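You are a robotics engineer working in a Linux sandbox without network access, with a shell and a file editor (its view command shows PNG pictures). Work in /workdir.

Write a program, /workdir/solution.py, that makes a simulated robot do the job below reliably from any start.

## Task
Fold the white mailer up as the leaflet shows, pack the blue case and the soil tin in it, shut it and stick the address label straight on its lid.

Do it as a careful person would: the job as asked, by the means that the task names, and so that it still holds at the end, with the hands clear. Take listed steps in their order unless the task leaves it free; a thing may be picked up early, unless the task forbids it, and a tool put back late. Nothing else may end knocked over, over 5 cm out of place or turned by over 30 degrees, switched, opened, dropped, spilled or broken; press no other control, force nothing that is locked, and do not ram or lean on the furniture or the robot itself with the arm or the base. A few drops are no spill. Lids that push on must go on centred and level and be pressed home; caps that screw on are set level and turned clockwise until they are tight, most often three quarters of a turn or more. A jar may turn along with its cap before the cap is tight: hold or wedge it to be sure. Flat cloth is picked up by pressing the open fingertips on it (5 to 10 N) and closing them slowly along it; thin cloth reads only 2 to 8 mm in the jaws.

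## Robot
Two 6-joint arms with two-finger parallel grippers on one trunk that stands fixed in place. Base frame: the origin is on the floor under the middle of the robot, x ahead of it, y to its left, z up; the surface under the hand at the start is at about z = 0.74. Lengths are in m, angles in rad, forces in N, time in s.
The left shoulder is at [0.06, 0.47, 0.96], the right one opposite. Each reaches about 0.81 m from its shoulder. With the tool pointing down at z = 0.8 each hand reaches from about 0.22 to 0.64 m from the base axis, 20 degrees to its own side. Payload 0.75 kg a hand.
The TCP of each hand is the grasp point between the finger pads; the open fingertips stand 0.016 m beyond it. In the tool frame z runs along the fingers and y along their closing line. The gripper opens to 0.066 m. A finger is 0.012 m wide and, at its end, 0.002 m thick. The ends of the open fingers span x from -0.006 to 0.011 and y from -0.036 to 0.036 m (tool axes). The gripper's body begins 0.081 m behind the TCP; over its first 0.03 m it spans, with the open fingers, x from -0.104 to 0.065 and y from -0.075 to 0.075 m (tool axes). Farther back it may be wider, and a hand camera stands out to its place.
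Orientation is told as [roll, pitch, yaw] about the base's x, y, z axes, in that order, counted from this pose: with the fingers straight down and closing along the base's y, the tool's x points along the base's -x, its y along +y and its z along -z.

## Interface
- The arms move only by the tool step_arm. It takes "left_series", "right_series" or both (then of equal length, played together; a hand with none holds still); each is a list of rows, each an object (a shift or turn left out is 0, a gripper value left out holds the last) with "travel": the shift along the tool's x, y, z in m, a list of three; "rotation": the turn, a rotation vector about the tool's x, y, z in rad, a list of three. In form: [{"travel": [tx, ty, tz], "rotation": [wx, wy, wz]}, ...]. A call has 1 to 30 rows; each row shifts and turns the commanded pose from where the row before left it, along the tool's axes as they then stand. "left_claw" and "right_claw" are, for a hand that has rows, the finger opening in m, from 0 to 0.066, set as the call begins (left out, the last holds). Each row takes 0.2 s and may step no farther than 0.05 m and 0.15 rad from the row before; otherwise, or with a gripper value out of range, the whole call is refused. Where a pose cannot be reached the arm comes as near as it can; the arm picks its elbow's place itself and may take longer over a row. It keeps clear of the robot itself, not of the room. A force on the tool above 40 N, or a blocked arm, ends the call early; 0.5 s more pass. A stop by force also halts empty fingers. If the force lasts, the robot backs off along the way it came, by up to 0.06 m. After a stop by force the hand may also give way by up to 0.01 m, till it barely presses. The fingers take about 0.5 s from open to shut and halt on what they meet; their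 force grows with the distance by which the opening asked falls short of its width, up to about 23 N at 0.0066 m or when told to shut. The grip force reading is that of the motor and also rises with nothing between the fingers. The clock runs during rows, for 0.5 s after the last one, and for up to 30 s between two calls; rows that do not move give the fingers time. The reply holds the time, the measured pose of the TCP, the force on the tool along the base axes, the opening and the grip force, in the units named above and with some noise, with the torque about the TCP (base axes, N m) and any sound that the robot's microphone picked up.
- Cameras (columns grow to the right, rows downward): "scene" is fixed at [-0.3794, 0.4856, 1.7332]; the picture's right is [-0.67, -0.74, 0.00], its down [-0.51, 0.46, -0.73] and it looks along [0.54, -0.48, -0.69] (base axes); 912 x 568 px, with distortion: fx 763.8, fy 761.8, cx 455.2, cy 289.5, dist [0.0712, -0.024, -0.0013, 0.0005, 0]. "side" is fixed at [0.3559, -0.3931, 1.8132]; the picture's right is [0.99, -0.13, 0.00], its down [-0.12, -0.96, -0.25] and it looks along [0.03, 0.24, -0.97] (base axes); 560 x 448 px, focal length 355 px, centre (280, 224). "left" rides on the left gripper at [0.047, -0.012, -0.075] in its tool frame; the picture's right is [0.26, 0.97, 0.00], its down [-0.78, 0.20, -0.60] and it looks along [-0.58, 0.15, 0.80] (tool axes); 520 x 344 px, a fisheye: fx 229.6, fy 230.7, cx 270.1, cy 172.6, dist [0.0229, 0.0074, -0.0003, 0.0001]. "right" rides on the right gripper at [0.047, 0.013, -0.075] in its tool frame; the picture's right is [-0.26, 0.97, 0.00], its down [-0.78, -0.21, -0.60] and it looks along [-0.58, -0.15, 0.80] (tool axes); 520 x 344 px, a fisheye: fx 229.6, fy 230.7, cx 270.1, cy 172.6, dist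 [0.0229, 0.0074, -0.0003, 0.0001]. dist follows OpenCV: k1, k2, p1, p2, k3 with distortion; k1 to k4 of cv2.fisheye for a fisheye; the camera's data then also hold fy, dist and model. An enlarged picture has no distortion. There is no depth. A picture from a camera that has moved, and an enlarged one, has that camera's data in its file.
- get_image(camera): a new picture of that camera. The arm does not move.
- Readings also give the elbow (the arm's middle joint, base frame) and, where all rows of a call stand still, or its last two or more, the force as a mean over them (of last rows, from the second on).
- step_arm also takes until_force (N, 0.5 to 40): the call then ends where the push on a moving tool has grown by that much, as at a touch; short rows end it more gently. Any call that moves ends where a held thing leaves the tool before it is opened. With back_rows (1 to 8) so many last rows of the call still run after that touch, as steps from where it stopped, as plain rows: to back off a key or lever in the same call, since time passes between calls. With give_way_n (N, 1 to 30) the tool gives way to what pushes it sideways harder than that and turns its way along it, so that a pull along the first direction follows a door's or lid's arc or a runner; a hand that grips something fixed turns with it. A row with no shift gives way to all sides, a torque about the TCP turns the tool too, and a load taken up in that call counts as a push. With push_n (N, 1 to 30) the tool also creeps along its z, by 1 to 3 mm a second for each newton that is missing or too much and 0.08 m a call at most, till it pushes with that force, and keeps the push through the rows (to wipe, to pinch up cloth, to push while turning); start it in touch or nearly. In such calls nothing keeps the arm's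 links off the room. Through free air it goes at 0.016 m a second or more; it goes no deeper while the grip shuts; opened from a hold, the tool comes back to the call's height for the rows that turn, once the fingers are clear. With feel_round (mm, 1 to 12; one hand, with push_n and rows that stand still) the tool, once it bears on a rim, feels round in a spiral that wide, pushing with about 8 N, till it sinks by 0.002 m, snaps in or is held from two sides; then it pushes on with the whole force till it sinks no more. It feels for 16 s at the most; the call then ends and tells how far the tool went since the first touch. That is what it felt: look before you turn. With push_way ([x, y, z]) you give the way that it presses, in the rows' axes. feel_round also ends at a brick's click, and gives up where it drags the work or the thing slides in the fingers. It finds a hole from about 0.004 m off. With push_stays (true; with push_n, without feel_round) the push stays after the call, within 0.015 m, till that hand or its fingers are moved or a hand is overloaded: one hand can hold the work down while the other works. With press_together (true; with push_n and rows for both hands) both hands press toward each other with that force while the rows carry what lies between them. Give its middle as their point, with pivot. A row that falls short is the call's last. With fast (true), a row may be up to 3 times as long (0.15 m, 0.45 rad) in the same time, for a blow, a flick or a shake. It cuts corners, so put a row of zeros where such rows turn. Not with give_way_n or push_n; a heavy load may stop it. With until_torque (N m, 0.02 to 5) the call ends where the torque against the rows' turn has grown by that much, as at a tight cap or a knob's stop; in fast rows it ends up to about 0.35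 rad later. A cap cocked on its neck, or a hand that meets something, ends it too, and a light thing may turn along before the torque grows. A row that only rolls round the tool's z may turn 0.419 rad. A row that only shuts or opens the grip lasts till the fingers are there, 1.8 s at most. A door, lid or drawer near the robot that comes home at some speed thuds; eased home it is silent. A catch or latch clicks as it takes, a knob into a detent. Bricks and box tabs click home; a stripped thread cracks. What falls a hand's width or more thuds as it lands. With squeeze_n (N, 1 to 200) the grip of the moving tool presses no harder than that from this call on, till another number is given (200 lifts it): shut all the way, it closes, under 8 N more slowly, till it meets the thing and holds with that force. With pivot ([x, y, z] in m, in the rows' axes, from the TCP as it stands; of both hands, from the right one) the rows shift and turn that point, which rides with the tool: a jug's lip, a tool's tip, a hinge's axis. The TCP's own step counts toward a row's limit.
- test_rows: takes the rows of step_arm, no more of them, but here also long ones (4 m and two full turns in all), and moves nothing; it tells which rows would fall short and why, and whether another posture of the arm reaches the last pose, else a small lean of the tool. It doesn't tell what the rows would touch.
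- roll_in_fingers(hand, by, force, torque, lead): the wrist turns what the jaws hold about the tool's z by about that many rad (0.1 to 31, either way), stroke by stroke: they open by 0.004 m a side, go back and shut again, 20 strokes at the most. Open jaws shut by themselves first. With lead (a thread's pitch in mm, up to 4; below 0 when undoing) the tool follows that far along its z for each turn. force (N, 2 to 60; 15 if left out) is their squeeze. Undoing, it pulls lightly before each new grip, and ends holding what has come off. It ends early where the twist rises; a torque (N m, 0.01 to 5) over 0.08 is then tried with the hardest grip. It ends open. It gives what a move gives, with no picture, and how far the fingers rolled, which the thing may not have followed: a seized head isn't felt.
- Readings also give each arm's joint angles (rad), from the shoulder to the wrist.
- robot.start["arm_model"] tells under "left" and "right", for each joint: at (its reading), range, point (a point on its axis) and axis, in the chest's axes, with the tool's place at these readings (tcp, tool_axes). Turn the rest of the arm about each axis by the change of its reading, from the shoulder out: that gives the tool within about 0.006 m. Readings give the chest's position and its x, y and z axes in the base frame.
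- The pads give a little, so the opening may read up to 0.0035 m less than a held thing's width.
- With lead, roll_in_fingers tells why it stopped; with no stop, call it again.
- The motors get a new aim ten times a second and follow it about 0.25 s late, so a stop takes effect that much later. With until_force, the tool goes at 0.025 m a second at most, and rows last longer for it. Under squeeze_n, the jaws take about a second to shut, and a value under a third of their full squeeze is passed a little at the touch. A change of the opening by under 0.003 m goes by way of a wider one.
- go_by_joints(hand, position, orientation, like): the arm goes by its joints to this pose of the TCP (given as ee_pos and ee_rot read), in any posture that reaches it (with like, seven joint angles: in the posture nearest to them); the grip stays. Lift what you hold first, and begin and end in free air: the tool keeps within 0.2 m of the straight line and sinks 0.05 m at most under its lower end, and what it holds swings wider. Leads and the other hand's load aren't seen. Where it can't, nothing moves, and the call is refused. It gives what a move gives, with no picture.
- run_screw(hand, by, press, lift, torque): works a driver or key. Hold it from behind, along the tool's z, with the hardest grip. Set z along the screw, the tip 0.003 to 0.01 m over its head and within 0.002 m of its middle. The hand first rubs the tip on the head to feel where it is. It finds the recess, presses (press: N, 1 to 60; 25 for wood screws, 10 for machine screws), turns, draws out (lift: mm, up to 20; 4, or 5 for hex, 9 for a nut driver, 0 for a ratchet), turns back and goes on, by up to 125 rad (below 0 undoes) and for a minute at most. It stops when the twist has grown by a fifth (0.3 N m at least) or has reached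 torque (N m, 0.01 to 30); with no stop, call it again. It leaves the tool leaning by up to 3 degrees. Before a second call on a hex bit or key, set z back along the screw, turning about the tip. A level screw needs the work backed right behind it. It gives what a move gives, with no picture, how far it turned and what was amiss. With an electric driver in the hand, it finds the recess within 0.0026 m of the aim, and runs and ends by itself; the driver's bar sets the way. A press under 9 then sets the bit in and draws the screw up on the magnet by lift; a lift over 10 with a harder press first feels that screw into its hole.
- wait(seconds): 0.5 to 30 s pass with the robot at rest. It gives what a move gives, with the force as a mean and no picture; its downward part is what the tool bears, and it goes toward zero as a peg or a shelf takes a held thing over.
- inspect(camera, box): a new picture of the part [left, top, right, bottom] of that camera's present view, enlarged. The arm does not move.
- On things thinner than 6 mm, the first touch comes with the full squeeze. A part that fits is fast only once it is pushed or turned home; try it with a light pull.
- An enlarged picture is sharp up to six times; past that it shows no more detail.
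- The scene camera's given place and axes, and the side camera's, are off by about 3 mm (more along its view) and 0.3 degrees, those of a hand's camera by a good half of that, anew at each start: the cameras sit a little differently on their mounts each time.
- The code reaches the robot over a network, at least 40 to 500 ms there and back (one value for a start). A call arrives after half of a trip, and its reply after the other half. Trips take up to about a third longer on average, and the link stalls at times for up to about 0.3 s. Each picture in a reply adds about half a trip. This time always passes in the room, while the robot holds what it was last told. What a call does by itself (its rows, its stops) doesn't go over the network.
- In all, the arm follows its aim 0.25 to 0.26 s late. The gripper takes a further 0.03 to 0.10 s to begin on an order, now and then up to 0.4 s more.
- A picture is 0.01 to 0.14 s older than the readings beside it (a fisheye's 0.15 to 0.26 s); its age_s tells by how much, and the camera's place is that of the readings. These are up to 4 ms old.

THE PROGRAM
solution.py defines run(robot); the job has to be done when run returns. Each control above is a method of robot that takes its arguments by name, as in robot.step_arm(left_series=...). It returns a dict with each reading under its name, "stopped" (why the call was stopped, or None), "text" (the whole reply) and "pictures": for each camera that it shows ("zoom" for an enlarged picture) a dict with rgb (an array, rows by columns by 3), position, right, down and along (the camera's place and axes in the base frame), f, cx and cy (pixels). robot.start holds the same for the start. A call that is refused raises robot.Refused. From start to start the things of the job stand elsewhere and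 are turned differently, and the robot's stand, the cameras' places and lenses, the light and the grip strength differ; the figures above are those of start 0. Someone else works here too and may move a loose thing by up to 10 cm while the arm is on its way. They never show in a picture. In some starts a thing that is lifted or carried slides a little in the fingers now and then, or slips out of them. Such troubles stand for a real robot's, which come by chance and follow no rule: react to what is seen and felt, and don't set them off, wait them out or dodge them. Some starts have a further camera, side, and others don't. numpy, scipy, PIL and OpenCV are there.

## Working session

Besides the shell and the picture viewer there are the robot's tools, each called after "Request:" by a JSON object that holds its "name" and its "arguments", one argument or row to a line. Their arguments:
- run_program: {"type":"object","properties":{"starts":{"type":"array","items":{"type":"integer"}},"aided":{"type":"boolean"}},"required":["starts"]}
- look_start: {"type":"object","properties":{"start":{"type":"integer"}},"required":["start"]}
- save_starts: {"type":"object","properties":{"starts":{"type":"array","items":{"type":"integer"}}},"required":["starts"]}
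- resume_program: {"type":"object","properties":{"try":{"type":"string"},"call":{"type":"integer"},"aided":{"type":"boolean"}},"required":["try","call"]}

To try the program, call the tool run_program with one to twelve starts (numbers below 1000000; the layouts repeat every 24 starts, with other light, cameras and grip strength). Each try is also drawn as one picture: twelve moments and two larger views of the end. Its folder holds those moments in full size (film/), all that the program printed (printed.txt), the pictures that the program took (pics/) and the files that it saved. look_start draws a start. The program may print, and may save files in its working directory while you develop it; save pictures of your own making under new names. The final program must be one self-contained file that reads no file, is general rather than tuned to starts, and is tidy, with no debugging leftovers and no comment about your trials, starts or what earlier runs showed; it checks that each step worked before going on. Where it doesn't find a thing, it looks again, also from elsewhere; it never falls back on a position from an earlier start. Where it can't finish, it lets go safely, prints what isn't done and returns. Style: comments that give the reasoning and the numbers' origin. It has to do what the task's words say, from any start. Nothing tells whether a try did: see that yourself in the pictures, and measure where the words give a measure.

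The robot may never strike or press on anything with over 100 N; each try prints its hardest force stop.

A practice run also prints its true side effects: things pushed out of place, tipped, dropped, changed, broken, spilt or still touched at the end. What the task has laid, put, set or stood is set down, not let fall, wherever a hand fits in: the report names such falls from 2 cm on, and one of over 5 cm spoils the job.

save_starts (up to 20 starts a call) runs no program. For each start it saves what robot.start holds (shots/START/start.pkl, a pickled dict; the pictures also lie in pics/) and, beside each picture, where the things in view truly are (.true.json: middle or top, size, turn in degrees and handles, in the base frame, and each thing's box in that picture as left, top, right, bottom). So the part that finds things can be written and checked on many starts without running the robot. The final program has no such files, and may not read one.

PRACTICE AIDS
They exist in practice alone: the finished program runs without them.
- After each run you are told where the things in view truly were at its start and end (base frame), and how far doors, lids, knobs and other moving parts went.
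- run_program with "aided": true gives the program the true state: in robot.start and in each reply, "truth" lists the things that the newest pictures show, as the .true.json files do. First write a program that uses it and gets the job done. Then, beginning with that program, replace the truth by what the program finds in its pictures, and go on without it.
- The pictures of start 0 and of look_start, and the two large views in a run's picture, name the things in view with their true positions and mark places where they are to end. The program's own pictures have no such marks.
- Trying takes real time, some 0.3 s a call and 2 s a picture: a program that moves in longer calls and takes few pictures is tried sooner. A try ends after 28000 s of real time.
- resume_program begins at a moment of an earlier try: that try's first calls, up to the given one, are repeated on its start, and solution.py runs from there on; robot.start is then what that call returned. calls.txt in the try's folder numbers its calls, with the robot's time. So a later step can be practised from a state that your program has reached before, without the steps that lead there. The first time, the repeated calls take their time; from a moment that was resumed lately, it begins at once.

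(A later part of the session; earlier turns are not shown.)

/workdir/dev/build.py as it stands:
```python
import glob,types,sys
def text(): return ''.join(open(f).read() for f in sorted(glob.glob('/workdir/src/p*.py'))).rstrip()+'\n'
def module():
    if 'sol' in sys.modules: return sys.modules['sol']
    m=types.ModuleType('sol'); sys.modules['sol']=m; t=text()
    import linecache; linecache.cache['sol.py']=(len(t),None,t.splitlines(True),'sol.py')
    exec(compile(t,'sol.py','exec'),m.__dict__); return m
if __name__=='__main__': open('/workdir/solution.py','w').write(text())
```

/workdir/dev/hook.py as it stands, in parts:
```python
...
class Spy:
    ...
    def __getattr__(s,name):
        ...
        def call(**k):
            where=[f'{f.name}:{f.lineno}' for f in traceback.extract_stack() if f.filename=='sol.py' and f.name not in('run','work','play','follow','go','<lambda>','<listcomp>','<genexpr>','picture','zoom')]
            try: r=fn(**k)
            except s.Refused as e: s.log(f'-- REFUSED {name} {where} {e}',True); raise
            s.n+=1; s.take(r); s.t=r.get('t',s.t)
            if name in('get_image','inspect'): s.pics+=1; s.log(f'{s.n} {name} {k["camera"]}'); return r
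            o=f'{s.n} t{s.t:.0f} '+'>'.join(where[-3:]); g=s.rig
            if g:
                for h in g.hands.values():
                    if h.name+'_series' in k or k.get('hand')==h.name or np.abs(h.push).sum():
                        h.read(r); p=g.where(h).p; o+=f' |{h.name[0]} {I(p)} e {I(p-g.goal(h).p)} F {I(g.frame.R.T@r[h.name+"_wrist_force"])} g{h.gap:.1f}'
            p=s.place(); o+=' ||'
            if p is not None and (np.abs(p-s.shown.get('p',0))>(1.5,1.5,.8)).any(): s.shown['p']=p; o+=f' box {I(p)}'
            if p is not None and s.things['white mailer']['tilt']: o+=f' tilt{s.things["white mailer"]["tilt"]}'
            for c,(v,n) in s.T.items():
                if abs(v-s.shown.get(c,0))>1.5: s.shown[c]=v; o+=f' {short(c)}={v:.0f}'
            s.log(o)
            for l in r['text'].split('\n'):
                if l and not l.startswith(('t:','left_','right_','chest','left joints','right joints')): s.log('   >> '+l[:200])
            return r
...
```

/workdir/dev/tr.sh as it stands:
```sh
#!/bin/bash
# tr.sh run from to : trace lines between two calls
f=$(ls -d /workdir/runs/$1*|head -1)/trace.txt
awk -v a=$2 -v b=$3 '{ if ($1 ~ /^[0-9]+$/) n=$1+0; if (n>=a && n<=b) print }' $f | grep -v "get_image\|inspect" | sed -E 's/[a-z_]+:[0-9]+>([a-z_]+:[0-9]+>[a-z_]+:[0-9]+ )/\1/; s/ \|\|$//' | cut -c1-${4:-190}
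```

```bash
cd /workdir; grep "^==" runs/081_start1/trace.txt; dev/tr.sh 081_start1 205 368 210
```

```text
== 41 t78 lift the right back ear
== 53 t104 lift the right side wall
== 66 t124 fold the right back ear
== 86 t156 lift the left back ear
== 99 t180 slid to 347 37 -130 cpu 3
== 112 t200 lift the left side wall
== 124 t220 fold the left back ear
== 138 t244 slid to 381 -13 -90 cpu 3
== 159 t280 lift the front wall
== 171 t301 fold the front wall
== 192 t350 fold the left front ear
== 212 t387 fold the right front ear
== 232 t425 roll one side wall
== 244 t452 slid to 330 -102 -90 cpu 5
== 295 t544 roll one side wall #2
== 321 t588 slid to 400 43 -100 cpu 7
== 368 t671 roll one side wall #3
205 t375 fold_front_ear:1134 |r 20 50 6 e 0 0 0 F 6 -6 22 g30.1 |l -55 -38 35 e -1 3 -1 F 1 2 1 g2.1
206 t378 fold_front_ear:1135 |r 20 50 6 e 0 0 0 F 7 -6 22 g30.1 |l -93 -16 35 e -2 4 -1 F 5 6 -4 g2.1 || lFE=88
207 t379 fold_front_ear:1136 |r 20 50 6 e 0 0 0 F 6 -5 22 g30.1 |l -94 -20 36 e -3 0 0 F 2 2 -2 g20.0 || lFE=86 FW=82
208 t381 fold_front_ear:1138>lift:1026 |r 20 50 5 e 0 0 0 F 6 -6 22 g30.1 |l -91 -19 92 e 0 1 1 F 1 0 -1 g20.0
209 t382 fold_front_ear:1139>lift:1026 |r 20 49 106 e 0 -1 0 F 0 1 -1 g29.9
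210 t385 withdraw:936>fly:893 |r 209 20 170 e -1 0 0 F -1 2 -1 g29.9
211 t387 withdraw:936>fly:893 |l -210 -20 171 e 0 0 1 F 3 2 0 g20.0
   LOOK 389 -12 -92 err [ 0.3 -0.1 -0.3] lFE=86(86) agree 181/188 cpu 0.2
== 212 t387 fold the right front ear
   way 0
213 t392 approach:975>fly:893 |l -20 52 79 e 0 2 3 F -3 -3 0 g29.9
214 t395 approach:975>fly:893 |r 132 -61 86 e 0 1 0 F 3 -2 0 g29.9
   LOOK 389 -12 -92 err [ 0.4  0.5 -0.2] agree 303/321 cpu 0.2
218 t397 approach:979>arrive:863 |r 133 -61 85 e 1 1 -1 F 2 -2 1 g29.9 |l -19 50 76 e 0 0 0 F 1 1 1 g29.9
219 t399 approach:979>arrive:867 |r 132 -63 86 e 0 -1 0 F -2 2 -1 g29.9
220 t400 fold_front_ear:1132>press:1017 |l -21 50 15 e -1 0 1 F -2 -3 2 g29.9
221 t402 fold_front_ear:1132>press:1018 |l -23 49 5 e -3 -1 -1 F -5 -4 22 g29.9
222 t403 grasp:1031>arrive:863 |r 134 -64 35 e 2 -2 -1 F 0 1 2 g29.9 |l -23 49 5 e -3 -1 -1 F -5 -4 20 g29.9
223 t405 fold_front_ear:1133>grasp:1032 |r 134 -60 35 e 2 2 -1 F 3 0 0 g2.1 |l -23 49 5 e -3 -1 -1 F -6 -5 20 g29.9 || FW=89
224 t412 fold_front_ear:1134 |r 53 -37 36 e -1 4 0 F 2 0 0 g2.1 |l -22 49 5 e -3 -1 -1 F -4 -3 20 g30.1 || rFE=150
225 t413 fold_front_ear:1134 |r 53 -38 36 e -1 3 0 F 1 1 0 g2.1 |l -22 50 5 e -3 0 -1 F -5 -3 19 g30.1
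226 t416 fold_front_ear:1135 |r 93 -15 36 e 1 5 0 F -4 5 -2 g2.1 |l -22 49 5 e -3 -1 -1 F -5 -3 20 g30.1 || rFE=87
227 t417 fold_front_ear:1136 |r 92 -21 36 e 0 -1 0 F -3 3 -2 g20.0 |l -22 50 5 e -3 0 -1 F -5 -3 19 g30.1 || FW=82
228 t419 fold_front_ear:1138>lift:1026 |r 94 -20 90 e 2 0 -1 F 0 0 -1 g20.0 |l -22 50 5 e -3 0 -1 F -5 -3 20 g30.1
229 t420 fold_front_ear:1139>lift:1026 |l -19 49 107 e 1 -1 1 F -1 0 -2 g29.9
230 t423 withdraw:936>fly:893 |r 210 -19 172 e 0 1 2 F -3 3 0 g20.0
231 t425 withdraw:936>fly:893 |l -209 19 170 e 1 -1 0 F 2 3 -1 g29.9
   LOOK 388 -13 -92 err [ 0.3 -0.3 -0.1] rFE=87(86) agree 188/208 cpu 0.1
== 232 t425 roll one side wall
233 t436 approach:975>fly:893 |r 91 89 99 e -1 -1 0 F 4 -4 0 g28.1
   LOOK 389 -13 -92 err [ 0.8 -0.3 -0.3] agree 282/314 cpu 0.2
236 t438 approach:979>arrive:863 |r 91 89 99 e -1 -1 0 F 4 -4 0 g28.1
237 t440 grasp:1031>arrive:863 |r 93 89 39 e 1 -1 0 F 0 1 1 g28.1
238 t442 slide:1763>grasp:1032 |r 92 90 39 e 0 0 0 F 4 -4 0 g2.1 || box 389 -18 -92 rBE=90
239 t445 slide:1764>arrive:863 |r 178 35 38 e 0 -1 -2 F -3 3 -1 g2.1 || box 329 -104 -91
240 t446 slide:1765>let_go:1264 |r 179 36 40 e 1 0 0 F -2 3 -1 g28.1 || rBE=87
241 t448 slide:1765>let_go:1265 |r 179 36 101 e 0 0 1 F 0 -1 -1 g28.1
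   LOOK 330 -102 -90 err [ 0.7 -0.9 -0.1] agree 284/306 cpu 0.2
244 t452 withdraw:936>fly:893 |r 212 22 172 e 2 2 2 F -1 2 0 g28.1
== 244 t452 slid to 330 -102 -90 cpu 5
   way 1
245 t459 approach:975>fly:893 |l -87 34 104 e -55 34 15 F -4 -2 0 g0.0
246 t462 approach:975>fly:893 |l -31 0 89 e 1 0 1 F -3 -1 1 g0.0
247 t464 approach:975>fly:893 |r 102 103 86 e 1 -1 -2 F 1 -2 0 g36.1
   LOOK 330 -102 -90 err [ 0.8 -0.2 -0.2] agree 366/388 cpu 0.3
251 t467 approach:979>arrive:863 |r 100 105 88 e 0 0 0 F 0 -1 -2 g36.1 |l -32 0 88 e 0 0 -1 F 4 2 -1 g0.0
252 t468 raise_back:1164>press:1017 |l -35 -1 9 e -3 -1 -2 F -1 -1 0 g0.0
253 t469 raise_back:1164>press:1018 |l -35 -1 3 e -3 -1 0 F -13 -7 28 g0.0
254 t471 grasp:1031>arrive:863 |r 96 99 37 e 1 1 -1 F 0 1 1 g36.1 |l -35 -1 3 e -3 -1 0 F -13 -6 29 g0.0
255 t472 raise_back:1165>grasp:1032 |r 95 99 37 e 1 1 -2 F -1 3 0 g2.1 |l -35 -1 3 e -3 -1 0 F -13 -7 29 g0.0 || rBE=82
256 t474 raise_back:1171>crank:1159 |r 97 90 44 e 2 1 -2 F -1 8 -5 g2.1 |l -35 -1 3 e -3 -1 0 F -5 -5 32 g0.0 || BW=12
257 t477 raise_back:1171>crank:1159 |r 99 60 54 e 4 0 -1 F 2 2 5 g2.1 |l -33 -1 3 e -1 -1 0 F -7 -6 26 g0.0 || box 328 -106 -92 BW=45
258 t478 roll_first:1273>raise_back:1169 |r 98 59 54 e 3 0 -1 F 3 1 3 g2.3 |l -33 -1 3 e -1 -1 0 F -8 -6 26 g0.0
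259 t480 raise_back:1171>crank:1159 |r 98 41 52 e 3 0 0 F 1 6 0 g2.5 |l -33 -1 3 e -1 -1 0 F -8 -9 25 g0.0 || BW=60 rBE=84
260 t482 raise_back:1171>crank:1159 |r 98 21 39 e 3 -2 -3 F 3 1 6 g2.5 |l -33 -1 3 e -1 -1 0 F -2 -6 30 g0.0 || BW=83
   LOOK 329 -105 -92 err [ 0.8 -0.8 -0.2] BW=83(83) agree 180/201 cpu 0.2
262 t484 roll_first:1273>raise_back:1179 |r 96 18 34 e 2 -2 -4 F -3 8 3 g2.3 |l -35 -1 3 e 0 -1 0 F 0 -4 28 g0.0 || box 327 -107 -93 BW=89 rBE=82
   LOOK 328 -105 -92 err [ 1.2 -1.  -0.2] BW=89(89) agree 153/170 cpu 0.2
264 t486 roll_first:1273>raise_back:1182 |r 95 18 32 e -1 -2 -2 F -3 5 6 g2.1 |l -36 -1 3 e 0 -1 0 F 0 -3 27 g0.0 || BW=92
265 t489 roll_first:1273>raise_back:1184 |r 96 15 32 e 1 -5 -2 F -2 0 1 g2.1 |l -167 -16 83 e -1 -1 0 F 2 2 -1 g0.0 || box 327 -106 -95 lFE=78 rBE=80
266 t490 roll_first:1273>raise_back:1187 |r 90 16 32 e 2 -3 -2 F 4 -5 10 g2.1 || box 332 -108 -97 rBE=92
   LOOK 329 -107 -95 err [-2.9 -1.   0.9] agree 83/173 cpu 0.1
268 t493 approach:975>fly:893 |r 87 19 32 e 2 -3 -2 F 4 -3 11 g2.1 |l -197 -13 82 e 0 0 -2 F -3 -2 0 g49.7
   LOOK 333 -106 -96 err [ 1.1 -0.7 -0.3] agree 157/266 cpu 0.2
271 t495 approach:979>arrive:863 |r 87 17 32 e 2 -3 -2 F 4 -3 10 g2.1 |l -200 -13 84 e -2 0 -1 F -2 -2 1 g49.7
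272 t496 approach:979>arrive:867 |r 87 17 32 e 2 -3 -2 F 4 -2 9 g2.1 |l -199 -13 84 e -1 0 -1 F -3 -2 1 g49.7
273 t498 approach:979>arrive:867 |r 87 17 32 e 2 -3 -2 F 5 -2 10 g2.1 |l -198 -13 85 e 0 0 0 F -2 -2 1 g49.7
274 t499 first_sweep:1212>press:1017 |r 87 17 32 e 2 -3 -2 F 4 -3 8 g2.1 |l -198 -15 14 e -1 -2 -1 F 1 0 1 g49.7
275 t500 first_sweep:1212>press:1018 |r 87 17 32 e 2 -3 -2 F 4 -2 9 g2.1 |l -195 -12 6 e 2 1 0 F -2 -1 1 g49.7
276 t503 roll:1240>first_sweep:1213 |r 88 18 32 e 3 -2 -3 F 4 -2 12 g2.1 |l -157 -8 55 e -5 5 0 F -4 0 -1 g50.1 || lO=2 lR=14 lI=49
277 t506 roll:1240>first_sweep:1214 |r 88 18 32 e 2 -2 -3 F 3 -1 9 g2.1 |l -81 -10 86 e -5 4 0 F -4 -2 1 g49.9 || lO=40 lI=82
278 t509 roll:1240>first_sweep:1217 |r 87 18 32 e 2 -2 -3 F 4 -3 10 g2.1 |l -39 -21 75 e 5 -8 -2 F -2 -1 0 g59.8
279 t511 roll:1240>first_sweep:1218 |r 87 18 32 e 2 -2 -2 F 4 -2 9 g2.1 |l -171 -13 152 e 0 1 1 F 2 3 0 g59.8 || lI=48
280 t512 roll:1240>first_sweep:1219 |r 87 18 32 e 2 -2 -2 F 3 -1 10 g2.1 |l -188 -12 69 e -1 0 -2 F 1 0 0 g66.0 || lO=19 lR=-0
281 t515 roll:1240>first_sweep:1220 |r 87 18 32 e 2 -2 -2 F 4 -1 8 g2.1 |l -84 -9 66 e -2 3 3 F -6 -3 4 g66.0 || lO=33 lFE=80 lR=10 lI=112
282 t516 roll:1241>tuck_in:1230 |r 87 18 32 e 2 -2 -3 F 2 -1 8 g2.1 |l -74 -9 68 e 1 3 16 F -11 -8 17 g58.7 || lO=47 lFE=108
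283 t518 roll:1241>tuck_in:1230 |r 89 20 32 e 3 -1 -3 F 3 1 8 g2.1 |l -73 -7 64 e 1 5 24 F -15 -9 22 g53.1 || box 333 -110 -96
284 t519 roll:1241>tuck_in:1230 |r 91 21 32 e 5 1 -3 F 3 1 10 g2.1 |l -73 -5 61 e 4 8 30 F -14 -8 24 g46.0 || box 335 -112 -96 lBE=89 rBE=94
285 t521 roll:1241>tuck_in:1230 |r 91 22 31 e 6 1 -3 F 4 0 11 g2.1 |l -75 -4 59 e 4 9 38 F -16 -11 30 g41.2 || lO=49
286 t522 roll:1241>tuck_in:1230 |r 93 23 32 e 7 2 -3 F 1 -2 4 g2.1 |l -77 -3 59 e 5 10 47 F -3 -3 3 g32.9 || box 336 -115 -97
   >> stops so far: 1, the hardest at 44 N
   >> stopped in row 2 (left hand): the force on the tool passed its limit at 44 N (the readings are from after the stop); the commanded pose is now the measured one
   SETBACK stopped in row 2 (left hand): the force on the tool passed its limit at 44 N (the readings are from after the stop); the commanded pose is now the measured one
287 t523 back_off:1907>let_go:1264 |r 98 26 32 e 6 4 1 F 1 0 0 g16.1 || box 329 -142 -99 lO=26 lFE=86 lR=6 lI=102 lBE=87 BW=48 rFE=86 rBE=115
   >> stops so far: 1, the hardest at 44 N
288 t525 back_off:1907>let_go:1265 |r 98 6 87 e 7 6 6 F -1 1 -2 g16.1 || box 332 -155 -96 lO=23 lR=4 lI=88 BW=46 rBE=87
   >> stops so far: 1, the hardest at 44 N
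289 t526 back_off:1907>let_go:1264 |l -74 -1 65 e 2 2 6 F 1 1 -2 g48.3 || box 333 -163 -95 tilt2 lR=1 lI=68
   >> stops so far: 1, the hardest at 44 N
290 t528 back_off:1907>let_go:1265 |l -72 -8 127 e 6 2 13 F 0 1 -2 g48.3 || lO=24 lI=64
   >> stops so far: 1, the hardest at 44 N
291 t534 back_off:1911>fly:893 |r 249 25 196 e 7 1 6 F -1 2 0 g16.1
   >> stops so far: 1, the hardest at 44 N
292 t541 back_off:1911>fly:893 |l -450 -51 192 e 3 2 2 F 1 2 0 g48.3
   >> stops so far: 1, the hardest at 44 N
293 t542 back_off:1911>fly:893 |l -451 -53 192 e 2 0 2 F 1 2 -1 g48.3
   >> stops so far: 1, the hardest at 44 N
294 t544 fly:895>take_aim:901 |l -455 -55 192 e -2 -2 2 F 1 -1 0 g48.3
   >> stops so far: 1, the hardest at 44 N
   LOOK 337 -121 -94 err [ 4.3 39.6 -0.1] BW=96(46) rO=18(0) lO=75(24?) agree 72/122 cpu 0.5 WRONG
== 295 t544 roll one side wall #2
296 t556 approach:975>fly:893 |r 91 59 113 e 5 5 4 F 2 -3 -1 g28.1
   >> stops so far: 1, the hardest at 44 N
   LOOK 334 -162 -94 err [ 1.3 -0.8 -0. ] agree 181/286 cpu 0.3
299 t558 approach:979>arrive:863 |r 89 57 114 e 2 3 4 F 0 -1 1 g28.1
   >> stops so far: 1, the hardest at 44 N
300 t559 approach:979>arrive:867 |r 88 55 111 e 1 1 1 F 2 -1 0 g28.1
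   >> stops so far: 1, the hardest at 44 N
301 t561 approach:979>arrive:867 |r 90 52 108 e 3 -2 -1 F -1 1 1 g28.1
   >> stops so far: 1, the hardest at 44 N
302 t562 grasp:1031>arrive:863 |r 89 52 50 e 2 -2 0 F 0 0 2 g28.1
   >> stops so far: 1, the hardest at 44 N
303 t564 slide:1763>grasp:1032 |r 87 53 50 e 0 0 0 F 1 -2 1 g2.1 || box 335 -161 -94 rBE=90
   >> stops so far: 1, the hardest at 44 N
304 t567 slide:1764>arrive:863 |r -55 56 50 e 3 1 -1 F 4 -2 1 g2.1 || box 343 -22 -91
   >> stops so far: 1, the hardest at 44 N
305 t568 slide:1764>arrive:867 |r -58 57 50 e 1 1 -1 F 4 -3 0 g2.1 || box 343 -21 -91
   >> stops so far: 1, the hardest at 44 N
306 t570 slide:1765>let_go:1264 |r -59 56 51 e 0 1 0 F 0 -1 -1 g28.1 || rBE=87
   >> stops so far: 1, the hardest at 44 N
307 t571 slide:1765>let_go:1265 |r -60 54 109 e -1 -1 -2 F 0 1 -2 g28.1
   >> stops so far: 1, the hardest at 44 N
   LOOK 344 -18 -90 err [ 0.5  0.2 -0.2] agree 194/287 cpu 0.2
310 t574 approach:975>fly:893 |r 87 54 110 e 0 1 0 F 3 -4 0 g28.1
   >> stops so far: 1, the hardest at 44 N
   LOOK 344 -18 -90 err [ 0.5  0.1 -0.2] agree 195/287 cpu 0.2
313 t576 approach:979>arrive:863 |r 87 53 109 e 0 -1 -1 F -1 0 1 g28.1
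   >> stops so far: 1, the hardest at 44 N
314 t578 grasp:1031>arrive:863 |r 88 52 49 e 2 -2 -1 F -1 0 1 g28.1
   >> stops so far: 1, the hardest at 44 N
315 t580 slide:1763>grasp:1032 |r 88 53 49 e 1 -1 -1 F 3 -2 0 g2.1 || box 344 -19 -91 rBE=90
   >> stops so far: 1, the hardest at 44 N
316 t582 slide:1764>arrive:863 |r 36 91 50 e 0 -3 -1 F 4 -3 0 g2.1 || box 399 39 -100
   >> stops so far: 1, the hardest at 44 N
317 t583 slide:1765>let_go:1264 |r 35 94 51 e -1 0 0 F 4 -3 1 g28.1 || rBE=87
   >> stops so far: 1, the hardest at 44 N
318 t584 slide:1765>let_go:1265 |r 37 94 108 e 0 0 -3 F 0 0 -2 g28.1
   >> stops so far: 1, the hardest at 44 N
   LOOK 400 43 -100 err [ 0.4  1.  -0.5] agree 161/241 cpu 0.2
321 t588 withdraw:936>fly:893 |r 208 21 170 e -2 1 0 F -3 3 1 g28.1
   >> stops so far: 1, the hardest at 44 N
== 321 t588 slid to 400 43 -100 cpu 7
   way 0
322 t590 approach:975>fly:893 |r 32 0 88 e 0 0 -1 F 3 -1 2 g0.0
   >> stops so far: 1, the hardest at 44 N
323 t597 approach:975>fly:893 |l -99 29 96 e 2 0 1 F -2 -2 1 g36.1 || lO=22
   >> stops so far: 1, the hardest at 44 N
   LOOK 399 42 -100 err [-0.5 -0.4 -0.2] agree 192/319 cpu 0.3
327 t600 approach:979>arrive:863 |r 32 0 87 e 0 0 -2 F -5 2 -1 g0.0 |l -102 28 93 e -1 -2 -2 F -1 -2 1 g36.1
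   >> stops so far: 1, the hardest at 44 N
328 t601 approach:979>arrive:867 |r 32 0 87 e 0 0 -2 F -4 2 -2 g0.0 |l -98 31 98 e 2 1 3 F 0 0 -2 g36.1
   >> stops so far: 1, the hardest at 44 N
329 t602 approach:979>arrive:867 |r 32 -1 89 e 0 -1 0 F -4 2 -1 g0.0 |l -100 29 94 e 1 0 -1 F 1 1 1 g36.1
   >> stops so far: 1, the hardest at 44 N
330 t604 raise_back:1164>press:1017 |r 33 1 10 e 1 1 -1 F -1 1 1 g0.0
   >> stops so far: 1, the hardest at 44 N
331 t606 raise_back:1164>press:1018 |r 35 0 5 e 3 0 1 F 12 -6 28 g0.0
   >> stops so far: 1, the hardest at 44 N
332 t607 grasp:1031>arrive:863 |r 35 0 5 e 3 0 1 F 11 -5 28 g0.0 |l -93 59 56 e 1 0 1 F -2 -2 2 g36.1
   >> stops so far: 1, the hardest at 44 N
333 t609 raise_back:1165>grasp:1032 |r 35 1 5 e 3 1 1 F 11 -5 29 g0.0 |l -95 60 55 e 0 1 0 F 0 1 6 g2.1 || lBE=84
   >> stops so far: 1, the hardest at 44 N
334 t610 roll_first:1273>raise_back:1169 |r 35 1 5 e 3 1 1 F 12 -6 28 g0.0 |l -95 60 55 e 0 1 0 F 0 -1 7 g2.3
   >> stops so far: 1, the hardest at 44 N
335 t612 raise_back:1171>crank:1159 |r 34 0 5 e 2 0 1 F 11 -9 29 g0.0 |l -95 37 49 e 0 -4 -3 F -1 3 0 g2.5 || BW=67
   >> stops so far: 1, the hardest at 44 N
336 t614 raise_back:1171>crank:1159 |r 33 1 5 e 1 1 1 F 10 -7 31 g0.0 |l -96 20 36 e -1 -4 -5 F -3 -2 5 g2.5 || BW=87
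   >> stops so far: 1, the hardest at 44 N
   LOOK 398 43 -99 err [-1.8 -0.3 -0.2] BW=86(87) agree 93/117 cpu 0.2
338 t616 roll_first:1273>raise_back:1182 |r 34 1 5 e 1 1 1 F 10 -7 31 g0.0 |l -95 20 36 e -1 -1 -1 F 2 9 1 g2.1
   >> stops so far: 1, the hardest at 44 N
339 t618 roll_first:1273>raise_back:1184 |r 161 -11 85 e -2 3 1 F -3 2 -1 g0.0 |l -94 19 35 e 0 -2 -1 F -4 -4 11 g2.1 || rFE=81
   >> stops so far: 1, the hardest at 44 N
340 t620 roll_first:1273>raise_back:1187 |l -85 19 35 e 1 -2 -1 F -3 -4 9 g2.1 || lBE=95 BW=89
   >> stops so far: 1, the hardest at 44 N
   LOOK 394 41 -99 err [-6.4 -1.2  0.1] agree 97/152 cpu 0.1
342 t622 approach:975>fly:893 |r 197 -12 87 e -1 1 2 F -2 1 -2 g49.2 |l -88 24 35 e 1 -1 -2 F -3 -5 10 g2.1
   >> stops so far: 1, the hardest at 44 N
   LOOK 395 37 -99 err [-5.2 -4.8  0.4] agree 136/240 cpu 0.2
345 t625 approach:979>arrive:863 |r 196 -12 86 e -2 1 2 F -3 1 -1 g49.2 |l -91 23 35 e 1 -1 -2 F -2 -3 9 g2.1
   >> stops so far: 1, the hardest at 44 N
346 t626 approach:979>arrive:867 |r 198 -13 83 e 0 0 -2 F -1 0 1 g49.2 |l -91 23 35 e 2 -1 -2 F -2 -4 10 g2.1
   >> stops so far: 1, the hardest at 44 N
347 t627 approach:979>arrive:867 |r 198 -13 85 e 0 0 0 F -3 2 -2 g49.2 |l -91 23 35 e 2 -1 -2 F -2 -3 9 g2.1
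   >> stops so far: 1, the hardest at 44 N
348 t628 first_sweep:1212>press:1017 |r 200 -13 14 e 2 0 -1 F -1 1 1 g49.2 |l -91 23 35 e 2 -1 -2 F -2 -3 9 g2.1
   >> stops so far: 1, the hardest at 44 N
349 t630 first_sweep:1212>press:1018 |r 200 -13 6 e 2 0 -1 F 0 0 6 g49.2 |l -91 23 35 e 2 -1 -2 F -3 -2 8 g2.1
   >> stops so far: 1, the hardest at 44 N
350 t633 roll:1240>first_sweep:1213 |r 155 -10 55 e 3 4 0 F 4 0 -1 g49.9 |l -91 23 34 e 1 -1 -2 F -3 -2 9 g2.1 || rO=4 rI=43 rR=14
   >> stops so far: 1, the hardest at 44 N
351 t635 roll:1240>first_sweep:1214 |r 78 -12 84 e 1 1 -2 F 5 -1 0 g49.7 |l -91 23 34 e 1 -1 -2 F -2 -1 8 g2.1 || rO=35 rI=85
   >> stops so far: 1, the hardest at 44 N
352 t638 roll:1240>first_sweep:1217 |r 43 -12 76 e -1 1 -1 F 4 -2 5 g59.6 |l -91 23 34 e 1 -1 -2 F -2 -2 8 g2.1 || box 399 41 -102 lBE=97 rFE=92 rO=52 rI=106 rR=12
   >> stops so far: 1, the hardest at 44 N
353 t641 roll:1240>first_sweep:1218 |r 170 -11 153 e -1 3 2 F -3 1 -1 g59.8 |l -91 23 34 e 2 -1 -2 F -1 -3 7 g2.1 || rI=56
   >> stops so far: 1, the hardest at 44 N
354 t642 roll:1240>first_sweep:1219 |r 188 -10 71 e 1 2 0 F 1 1 1 g65.5 |l -91 23 34 e 2 -1 -2 F -1 -2 8 g2.1 || rO=22 rR=0
   >> stops so far: 1, the hardest at 44 N
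355 t645 roll:1240>first_sweep:1220 |r 84 -8 63 e 2 4 0 F 5 -2 2 g66.0 |l -91 23 34 e 2 -1 -2 F -2 -2 9 g2.1 || rFE=86 rO=28 rI=112 rR=9
   >> stops so far: 1, the hardest at 44 N
356 t646 roll:1241>tuck_in:1230 |r 73 -6 65 e -1 6 14 F 13 -6 19 g58.7 |l -93 24 34 e 0 0 -2 F -2 -2 7 g2.1 || box 400 42 -102 rFE=102 rO=40 rI=114
   >> stops so far: 1, the hardest at 44 N
357 t648 roll:1241>tuck_in:1230 |r 71 -5 62 e -3 8 21 F 14 -6 24 g53.1 |l -95 26 34 e -3 2 -2 F -3 1 8 g2.1 || box 402 45 -102 rBE=90
   >> stops so far: 1, the hardest at 44 N
358 t649 roll:1241>tuck_in:1230 |r 71 -4 59 e -7 9 27 F 12 -6 26 g45.5 |l -98 27 34 e -5 4 -2 F -3 -1 9 g2.1 || box 403 48 -102 lBE=99 rBE=92
   >> stops so far: 1, the hardest at 44 N
359 t650 roll:1241>tuck_in:1230 |r 71 -3 57 e -8 10 37 F 18 -8 34 g40.5 |l -99 28 34 e -7 4 -3 F -3 1 7 g2.1 || box 404 50 -102
   >> stops so far: 1, the hardest at 44 N
360 t651 roll:1241>tuck_in:1230 |r 74 -3 57 e -8 10 44 F 4 -2 2 g32.7 |l -102 29 34 e -9 5 -2 F -1 -2 3 g2.1 || box 405 52 -102 rFE=98 rBE=88
   >> stops so far: 2, the hardest at 47 N
   >> stopped in row 2 (right hand): the force on the tool passed its limit at 47 N (the readings are from after the stop); the commanded pose is now the measured one
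   SETBACK stopped in row 2 (right hand): the force on the tool passed its limit at 47 N (the readings are from after the stop); the commanded pose is now the measured one
361 t653 back_off:1907>let_go:1264 |r 65 -8 60 e -9 -6 3 F 2 0 0 g47.1 |l -102 29 34 e -9 5 -2 F -1 -2 2 g2.1 || box 403 54 -104 lBE=101 rFE=86 rI=112
   >> stops so far: 2, the hardest at 47 N
362 t654 back_off:1907>let_go:1265 |r 62 -20 118 e -14 -11 7 F 0 -1 -1 g46.9 |l -102 29 34 e -9 5 -2 F -1 -1 1 g2.1 || rI=66
   >> stops so far: 2, the hardest at 47 N
363 t656 back_off:1907>let_go:1264 |l -107 37 38 e -5 8 4 F 0 -1 -1 g16.1 || box 400 55 -104 lBE=87 BW=46 rR=1
   >> stops so far: 2, the hardest at 47 N
364 t657 back_off:1907>let_go:1265 |l -107 15 94 e -8 9 9 F 2 2 -1 g16.1 || rO=23
   >> stops so far: 2, the hardest at 47 N
365 t664 back_off:1911>fly:893 |r 380 -8 191 e -12 -2 1 F -1 3 0 g46.9
   >> stops so far: 2, the hardest at 47 N
366 t665 fly:895>take_aim:901 |r 384 -9 191 e -8 -3 1 F 0 0 1 g46.9
   >> stops so far: 2, the hardest at 47 N
367 t671 back_off:1911>fly:893 |l -305 -109 196 e -6 2 6 F 2 4 -1 g16.1
   >> stops so far: 2, the hardest at 47 N
   LOOK 397 55 -103 err [-2.9 -3.5  0.8] BW=45(46) rO=15(23?) lO=70(22) agree 128/169 cpu 0.3 WRONG
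== 368 t671 roll one side wall #3
END calls 368 t 671 pics 95 lO=22 lFE=86 lI=64 FW=82 lBE=87 BW=46 rFE=86 rO=23 rI=66 rBE=87
```

```bash
cd /workdir; sed -i "s/grep -v \"get_image\\\\|inspect\"/grep -v \"get_image\\\\|inspect\\\\|stops so far\"/" dev/tr.sh; sed -i "s/'left joints','right joints'/'left joints','right joints','stops so far'/" dev/hook.py; cat dev/tr.sh | tail -1; grep "^==" runs/081_start6/trace.txt | tail -5; dev/tr.sh 081_start6 283 330 200 | sed -E 's/roll(_first)?:[0-9]+>//'
```

```text
awk -v a=$2 -v b=$3 '{ if ($1 ~ /^[0-9]+$/) n=$1+0; if (n>=a && n<=b) print }' $f | grep -v "get_image\|inspect\|stops so far" | sed -E 's/[a-z_]+:[0-9]+>([a-z_]+:[0-9]+>[a-z_]+:[0-9]+ )/\1/; s/ \|\|$//' | cut -c1-${4:-190}
== 216 t348 fold the right front ear
== 235 t379 roll one side wall
== 334 t513 roll one side wall #2
== 365 t547 slid to 398 46 -100 cpu 8
== 398 t585 roll one side wall #3
283 t452 roll:1246 |r 83 14 30 e -3 -4 -4 F -1 -1 5 g2.0 |l -89 -11 74 e -1 1 -1 F 0 -1 -2 g2.0 || box 327 -67 -93 rBE=92 lFE=86 lO=55 lR=43 lI=66 lBE=88
284 t453 roll:1244 |r 83 14 30 e -3 -4 -4 F 0 0 5 g2.0 |l -89 -25 69 e -1 1 -1 F 4 2 0 g2.0 || lO=53 lR=46 lI=69
285 t454 roll:1245 |r 83 14 30 e -3 -4 -4 F 0 0 4 g2.0 |l -84 -26 65 e 4 0 5 F 3 0 20 g2.7 || lFE=97 lO=59 lR=38 lI=80
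286 t456 roll:1246 |r 83 14 30 e -4 -4 -4 F 0 -1 6 g2.0 |l -90 -26 74 e -2 0 -2 F 0 0 -2 g2.0 || lFE=86 lO=53 lR=40 lI=70
287 t457 roll:1244 |r 83 14 30 e -4 -4 -4 F 0 -1 6 g2.0 |l -88 20 73 e 0 -1 0 F 1 1 2 g2.0 || lR=45 lI=69
288 t459 roll:1245 |r 83 14 30 e -4 -4 -4 F 0 0 5 g2.0 |l -83 18 66 e 5 -2 4 F 4 4 20 g2.7 || lFE=97 lO=58 lR=39 lI=79
289 t460 roll:1246 |r 83 14 30 e -4 -4 -4 F 1 -2 6 g2.0 |l -90 20 75 e -2 -1 -2 F 0 0 -1 g2.0 || lFE=86 lO=52 lI=70
290 t462 approach:975>fly:893 |r 83 14 30 e -4 -4 -4 F 0 -1 6 g2.0 |l -131 -15 118 e 0 -1 1 F 2 2 -1 g65.6 || lR=41 lI=64 BW=92
   LOOK 327 -66 -93 err [ 0.6  1.7 -0.3] agree 108/184 cpu 0.2
293 t464 approach:979>arrive:863 |r 91 15 30 e -3 -4 -4 F 0 -1 5 g2.0 |l -131 -13 117 e -1 1 -1 F 1 1 1 g65.6
294 t464 gather:1225 |r 91 15 30 e -3 -4 -4 F 0 -1 6 g2.0 |l -131 -15 62 e -1 -1 0 F 1 1 1 g65.6
295 t466 gather:1226 |r 91 15 30 e -3 -4 -4 F 0 -1 5 g2.0 |l -74 -14 61 e -4 0 -2 F -4 -2 2 g66.0 || lFE=87 lO=79
296 t467 tuck_in:1230 |r 91 15 30 e -3 -4 -4 F 0 -1 5 g2.0 |l -76 -14 51 e -1 -2 0 F -3 -3 1 g58.1 || lO=77 lR=44 lI=66
297 t468 tuck_in:1230 |r 91 15 30 e -3 -4 -4 F -2 -1 5 g2.0 |l -73 -11 43 e 1 1 2 F -3 -2 3 g52.0 || lFE=92 lO=82 lI=76
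298 t469 tuck_in:1230 |r 92 16 30 e -3 -4 -4 F 1 0 7 g2.0 |l -76 -11 35 e 2 1 4 F -2 -1 3 g44.2 || lFE=89 lO=85 lR=41 lI=94
299 t471 tuck_in:1230 |r 92 16 31 e -3 -4 -4 F 1 -1 7 g2.0 |l -75 -12 29 e 4 1 9 F -2 -2 8 g38.1 || lR=39 lI=104
300 t472 tuck_in:1230 |r 92 16 31 e -3 -3 -3 F 1 0 10 g2.0 |l -77 -11 24 e 5 2 12 F 0 -1 11 g33.0 || lO=88 lI=112
301 t473 tuck_in:1231 |r 93 18 31 e -1 -2 -3 F 1 0 2 g2.0 |l -86 -11 15 e 2 2 1 F -2 -1 1 g8.2 || box 327 -70 -93 rBE=93 lO=90 lR=67
   >> stopped in row 3 (left hand): the held thing left the tool; the commanded pose is now the measured one
302 t474 tuck_in:1231 |r 93 18 31 e -2 -2 -3 F 0 -1 2 g2.0 |l -87 -11 19 e 1 2 5 F 5 2 -4 g8.2 || box 327 -69 -92 tilt1 lI=114
303 t475 tuck_in:1234 |r 93 18 31 e -1 -2 -3 F 1 1 1 g2.0 |l -86 -11 19 e 2 2 6 F -3 -1 -2 g8.5 || tilt1 BW=90
304 t477 tuck_in:1235 |r 93 17 31 e -2 -2 -3 F 0 -1 0 g2.0 |l -86 -13 10 e 3 0 2 F 3 1 16 g8.8 || lI=112
305 t479 tuck_in:1236 |r 92 17 31 e -2 -3 -3 F 0 0 1 g2.0 |l -86 -13 10 e 3 0 1 F -1 0 -2 g13.9 || lI=108
306 t480 tuck_in:1237 |r 92 17 32 e -3 -3 -3 F 1 -1 0 g2.0 |l -86 -10 85 e 3 2 13 F -1 0 -1 g22.4 || box 329 -67 -94 rBE=91 lFE=85 lO=52 lR=42 lI=66
307 t481 roll:1244 |r 92 17 32 e -3 -3 -3 F 1 1 1 g2.0 |l -84 -12 83 e 4 1 13 F 1 0 2 g3.1
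308 t483 roll:1245 |r 92 17 32 e -3 -3 -3 F 0 1 0 g2.0 |l -86 -16 66 e 2 -3 5 F -1 -2 11 g3.1 || lFE=91 lR=45 lI=73
309 t484 roll:1246 |r 92 17 32 e -3 -3 -3 F 0 -1 1 g2.0 |l -83 -11 88 e 5 2 13 F 0 0 -1 g3.1 || lFE=86 lO=49 lR=42 lI=67
310 t485 roll:1244 |r 92 17 32 e -3 -3 -3 F -1 0 1 g2.0 |l -84 -28 75 e 4 -2 5 F 3 2 0 g3.1
311 t487 roll:1245 |r 92 17 32 e -3 -3 -3 F -1 -1 1 g2.0 |l -84 -31 65 e 4 -5 5 F 1 -1 15 g3.1 || lFE=94 lO=53 lR=45 lI=73
312 t488 roll:1246 |r 92 17 32 e -3 -3 -3 F 1 -1 2 g2.0 |l -85 -25 86 e 3 1 10 F 0 0 -2 g3.1 || lFE=85 lO=50 lR=42 lI=66
313 t489 roll:1244 |r 92 17 32 e -3 -3 -3 F 0 0 0 g2.0 |l -82 20 86 e 6 0 14 F 0 0 2 g3.1
314 t491 roll:1245 |r 92 17 32 e -3 -3 -3 F 1 0 0 g2.0 |l -82 15 67 e 6 -6 5 F 1 -1 15 g3.4 || lFE=92 lO=52 lI=76
315 t492 roll:1246 |r 92 17 32 e -3 -3 -3 F 0 0 2 g2.0 |l -82 21 88 e 6 0 11 F 0 0 -2 g3.1 || lFE=85 lO=48 lI=67
316 t495 approach:975>fly:893 |r 92 17 32 e -3 -3 -3 F 0 0 0 g2.0 |l -126 -15 128 e 5 0 11 F 2 2 -1 g66.0
317 t496 fly:895>take_aim:901 |r 92 17 32 e -3 -3 -3 F -1 1 0 g2.0 |l -130 -15 125 e 1 -1 8 F 1 2 0 g66.0
   LOOK 328 -63 -94 err [-0.2  5.   0.1] agree 99/174 cpu 0.2
320 t497 approach:979>arrive:863 |r 95 17 32 e -3 -3 -3 F -1 0 1 g2.0 |l -131 -16 118 e -1 -2 0 F -2 -3 0 g66.0
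321 t498 approach:979>arrive:867 |r 95 17 32 e -3 -3 -3 F 1 0 1 g2.0 |l -130 -16 117 e 0 -1 0 F -3 -2 1 g66.0
   SETBACK the left hand cannot reach
322 t499 back_off:1907>let_go:1264 |r 91 19 35 e -4 1 3 F 2 -1 0 g16.0 || tilt16 rBE=86 BW=46
323 t501 back_off:1907>let_go:1265 |r 89 -3 88 e -5 3 7 F -2 1 -1 g16.0 || box 329 -60 -100 tilt32 FW=77 lI=65 rFE=84
324 t507 back_off:1911>fly:893 |r 284 23 195 e -3 0 5 F -2 2 0 g16.0 || box 330 -71 -98 tilt44 rFE=74 BW=44
325 t513 back_off:1911>fly:893 |l -412 -30 191 e 0 -2 1 F 2 3 -1 g66.0 || tilt44
```

```bash
cd /workdir; grep -n "def pass1" -A42 dev/B.py | cut -c1-220; grep -h "pass1\|pass2\|p1\|p2\|vee\|squeez" runs/054*/printed.txt | cut -c1-200 | head -30
```

```text
75:def pass1(b,h,y=-18):
76-    s=SG[h];out=s*X;S=h[0].upper();b.skip+=(S+'IW',S+'WT',S+'OW');H=[h];P=lambda *a:[P3(b,h,s*x,y,z) for x,z in a]
77-    R=pose(s,10,5);lo={h:corner(R,out,50)}
78-    b.go(**{h:[(P((223,110))[0],R)]+P((223,9))},claw={h:50},pt=lo,push={h:(0,0,0)})
79-    b.go(**{h:P((223,1.5))},pt=lo,step=4,hold=1)
80-    b.go(**{h:P((210,2),(203,18),(194,30),(178,50))},pt=lo,step=9);b.show('r1',H,lo)
81-    b.go(**{h:P((158,70),(128,90),(96,98))},pt=lo,step=14);b.show('r2',H,lo)
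82-    lo={h:corner(R,out,32)}
83-    b.go(**{h:[(p,pose(s,20,5)) for p in P((78,97),(62,88),(50,72))]},pt=lo,step=12,claw={h:32},hold=5);b.show('r3',H,lo)
84-    b.go(**{h:P((70,100),(110,135),(200,140))},pt=lo,step=30);b.show('r4',H,lo)
85-def pass2(b,h,y=-18):
86-    s=SG[h];out=s*X;S=h[0].upper();H=[h];P=lambda *a:[P3(b,h,s*x,y,z) for x,z in a]
87-    R=pose(s,20,5);hi={h:corner(R,-out,66)}
88-    b.go(**{h:[(P((160,125))[0],R)]+P((155,82))},claw={h:66},pt=hi)
89-    b.go(**{h:P((120,85),(85,88),(62,84),(50,74))},pt=hi,step=12);b.show('v1',H,hi)
90-    for gap,o,x,z in((58,18,46,60),(52,12,48,46),(44,5,55,33),(38,0,59,20),(32,0,65,10)):
91-        R=pose(s,o,5);hi={h:tipof(R,-out,gap)}
92-        b.go(**{h:(P((x,z))[0],R)},claw={h:gap},pt=hi,step=7);b.show('v',H,hi)
93-    b.go(**{h:P((87,12))},claw={h:0},step=3,hold=2);b.show('squeezed',H)
94-    b.go(**{h:P((89,12))},claw={h:16},hold=1)
95-    b.go(**{h:P((89,72))},step=20); b.go(**{h:P((88,70))},claw={h:3},hold=1)
96-    b.go(**{h:P((88,61))},step=3,push={h:(0,0,-8)},hold=2); b.show('press',H)
97-    b.go(**{h:P((88,80))},push={h:(0,0,0)})
98-def holdside(b,h,y=-18,F=8,fwd=5):
99-    s=SG[h]; R=pose(s,0,fwd); p=P3(b,h,s*89.5,y,38)
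100-    b.go(**{h:[(p+45*Z,R),p]},claw={h:28},step=20)
101-    b.go(**{h:p},claw={h:0},hold=3); b.go(**{h:p},push={h:(0,0,-F)},hold=1); b.show('holds',[h]); b.reframe()
102-def unside(b,h):
103-    p=stay(b,h); b.go(**{h:p},claw={h:28},push={h:(0,0,0)},hold=1); b.go(**{h:[p+45*Z,p+[SG[h]*80,0,90]]})
104-if __name__=='__main__':
105-    b=Dry(390,0,-90);parks(b);b.A=dict(RBE=85,LBE=85,RIW=10,LIW=10,FW=82,LFE=85,RFE=85);b.acc=None;stage3(b);pass1(b,'right');pass2(b,'right')
151 t325.8 squeezed | r [84 -15 28] e[-5 3 6] F[-2 0 10] g18.2 || box[-2 1 1]-92 RFE=89 RIW=74 ROW=89 RWT=90 LBE=97 LFE=85 RBE=89 FW=85
```

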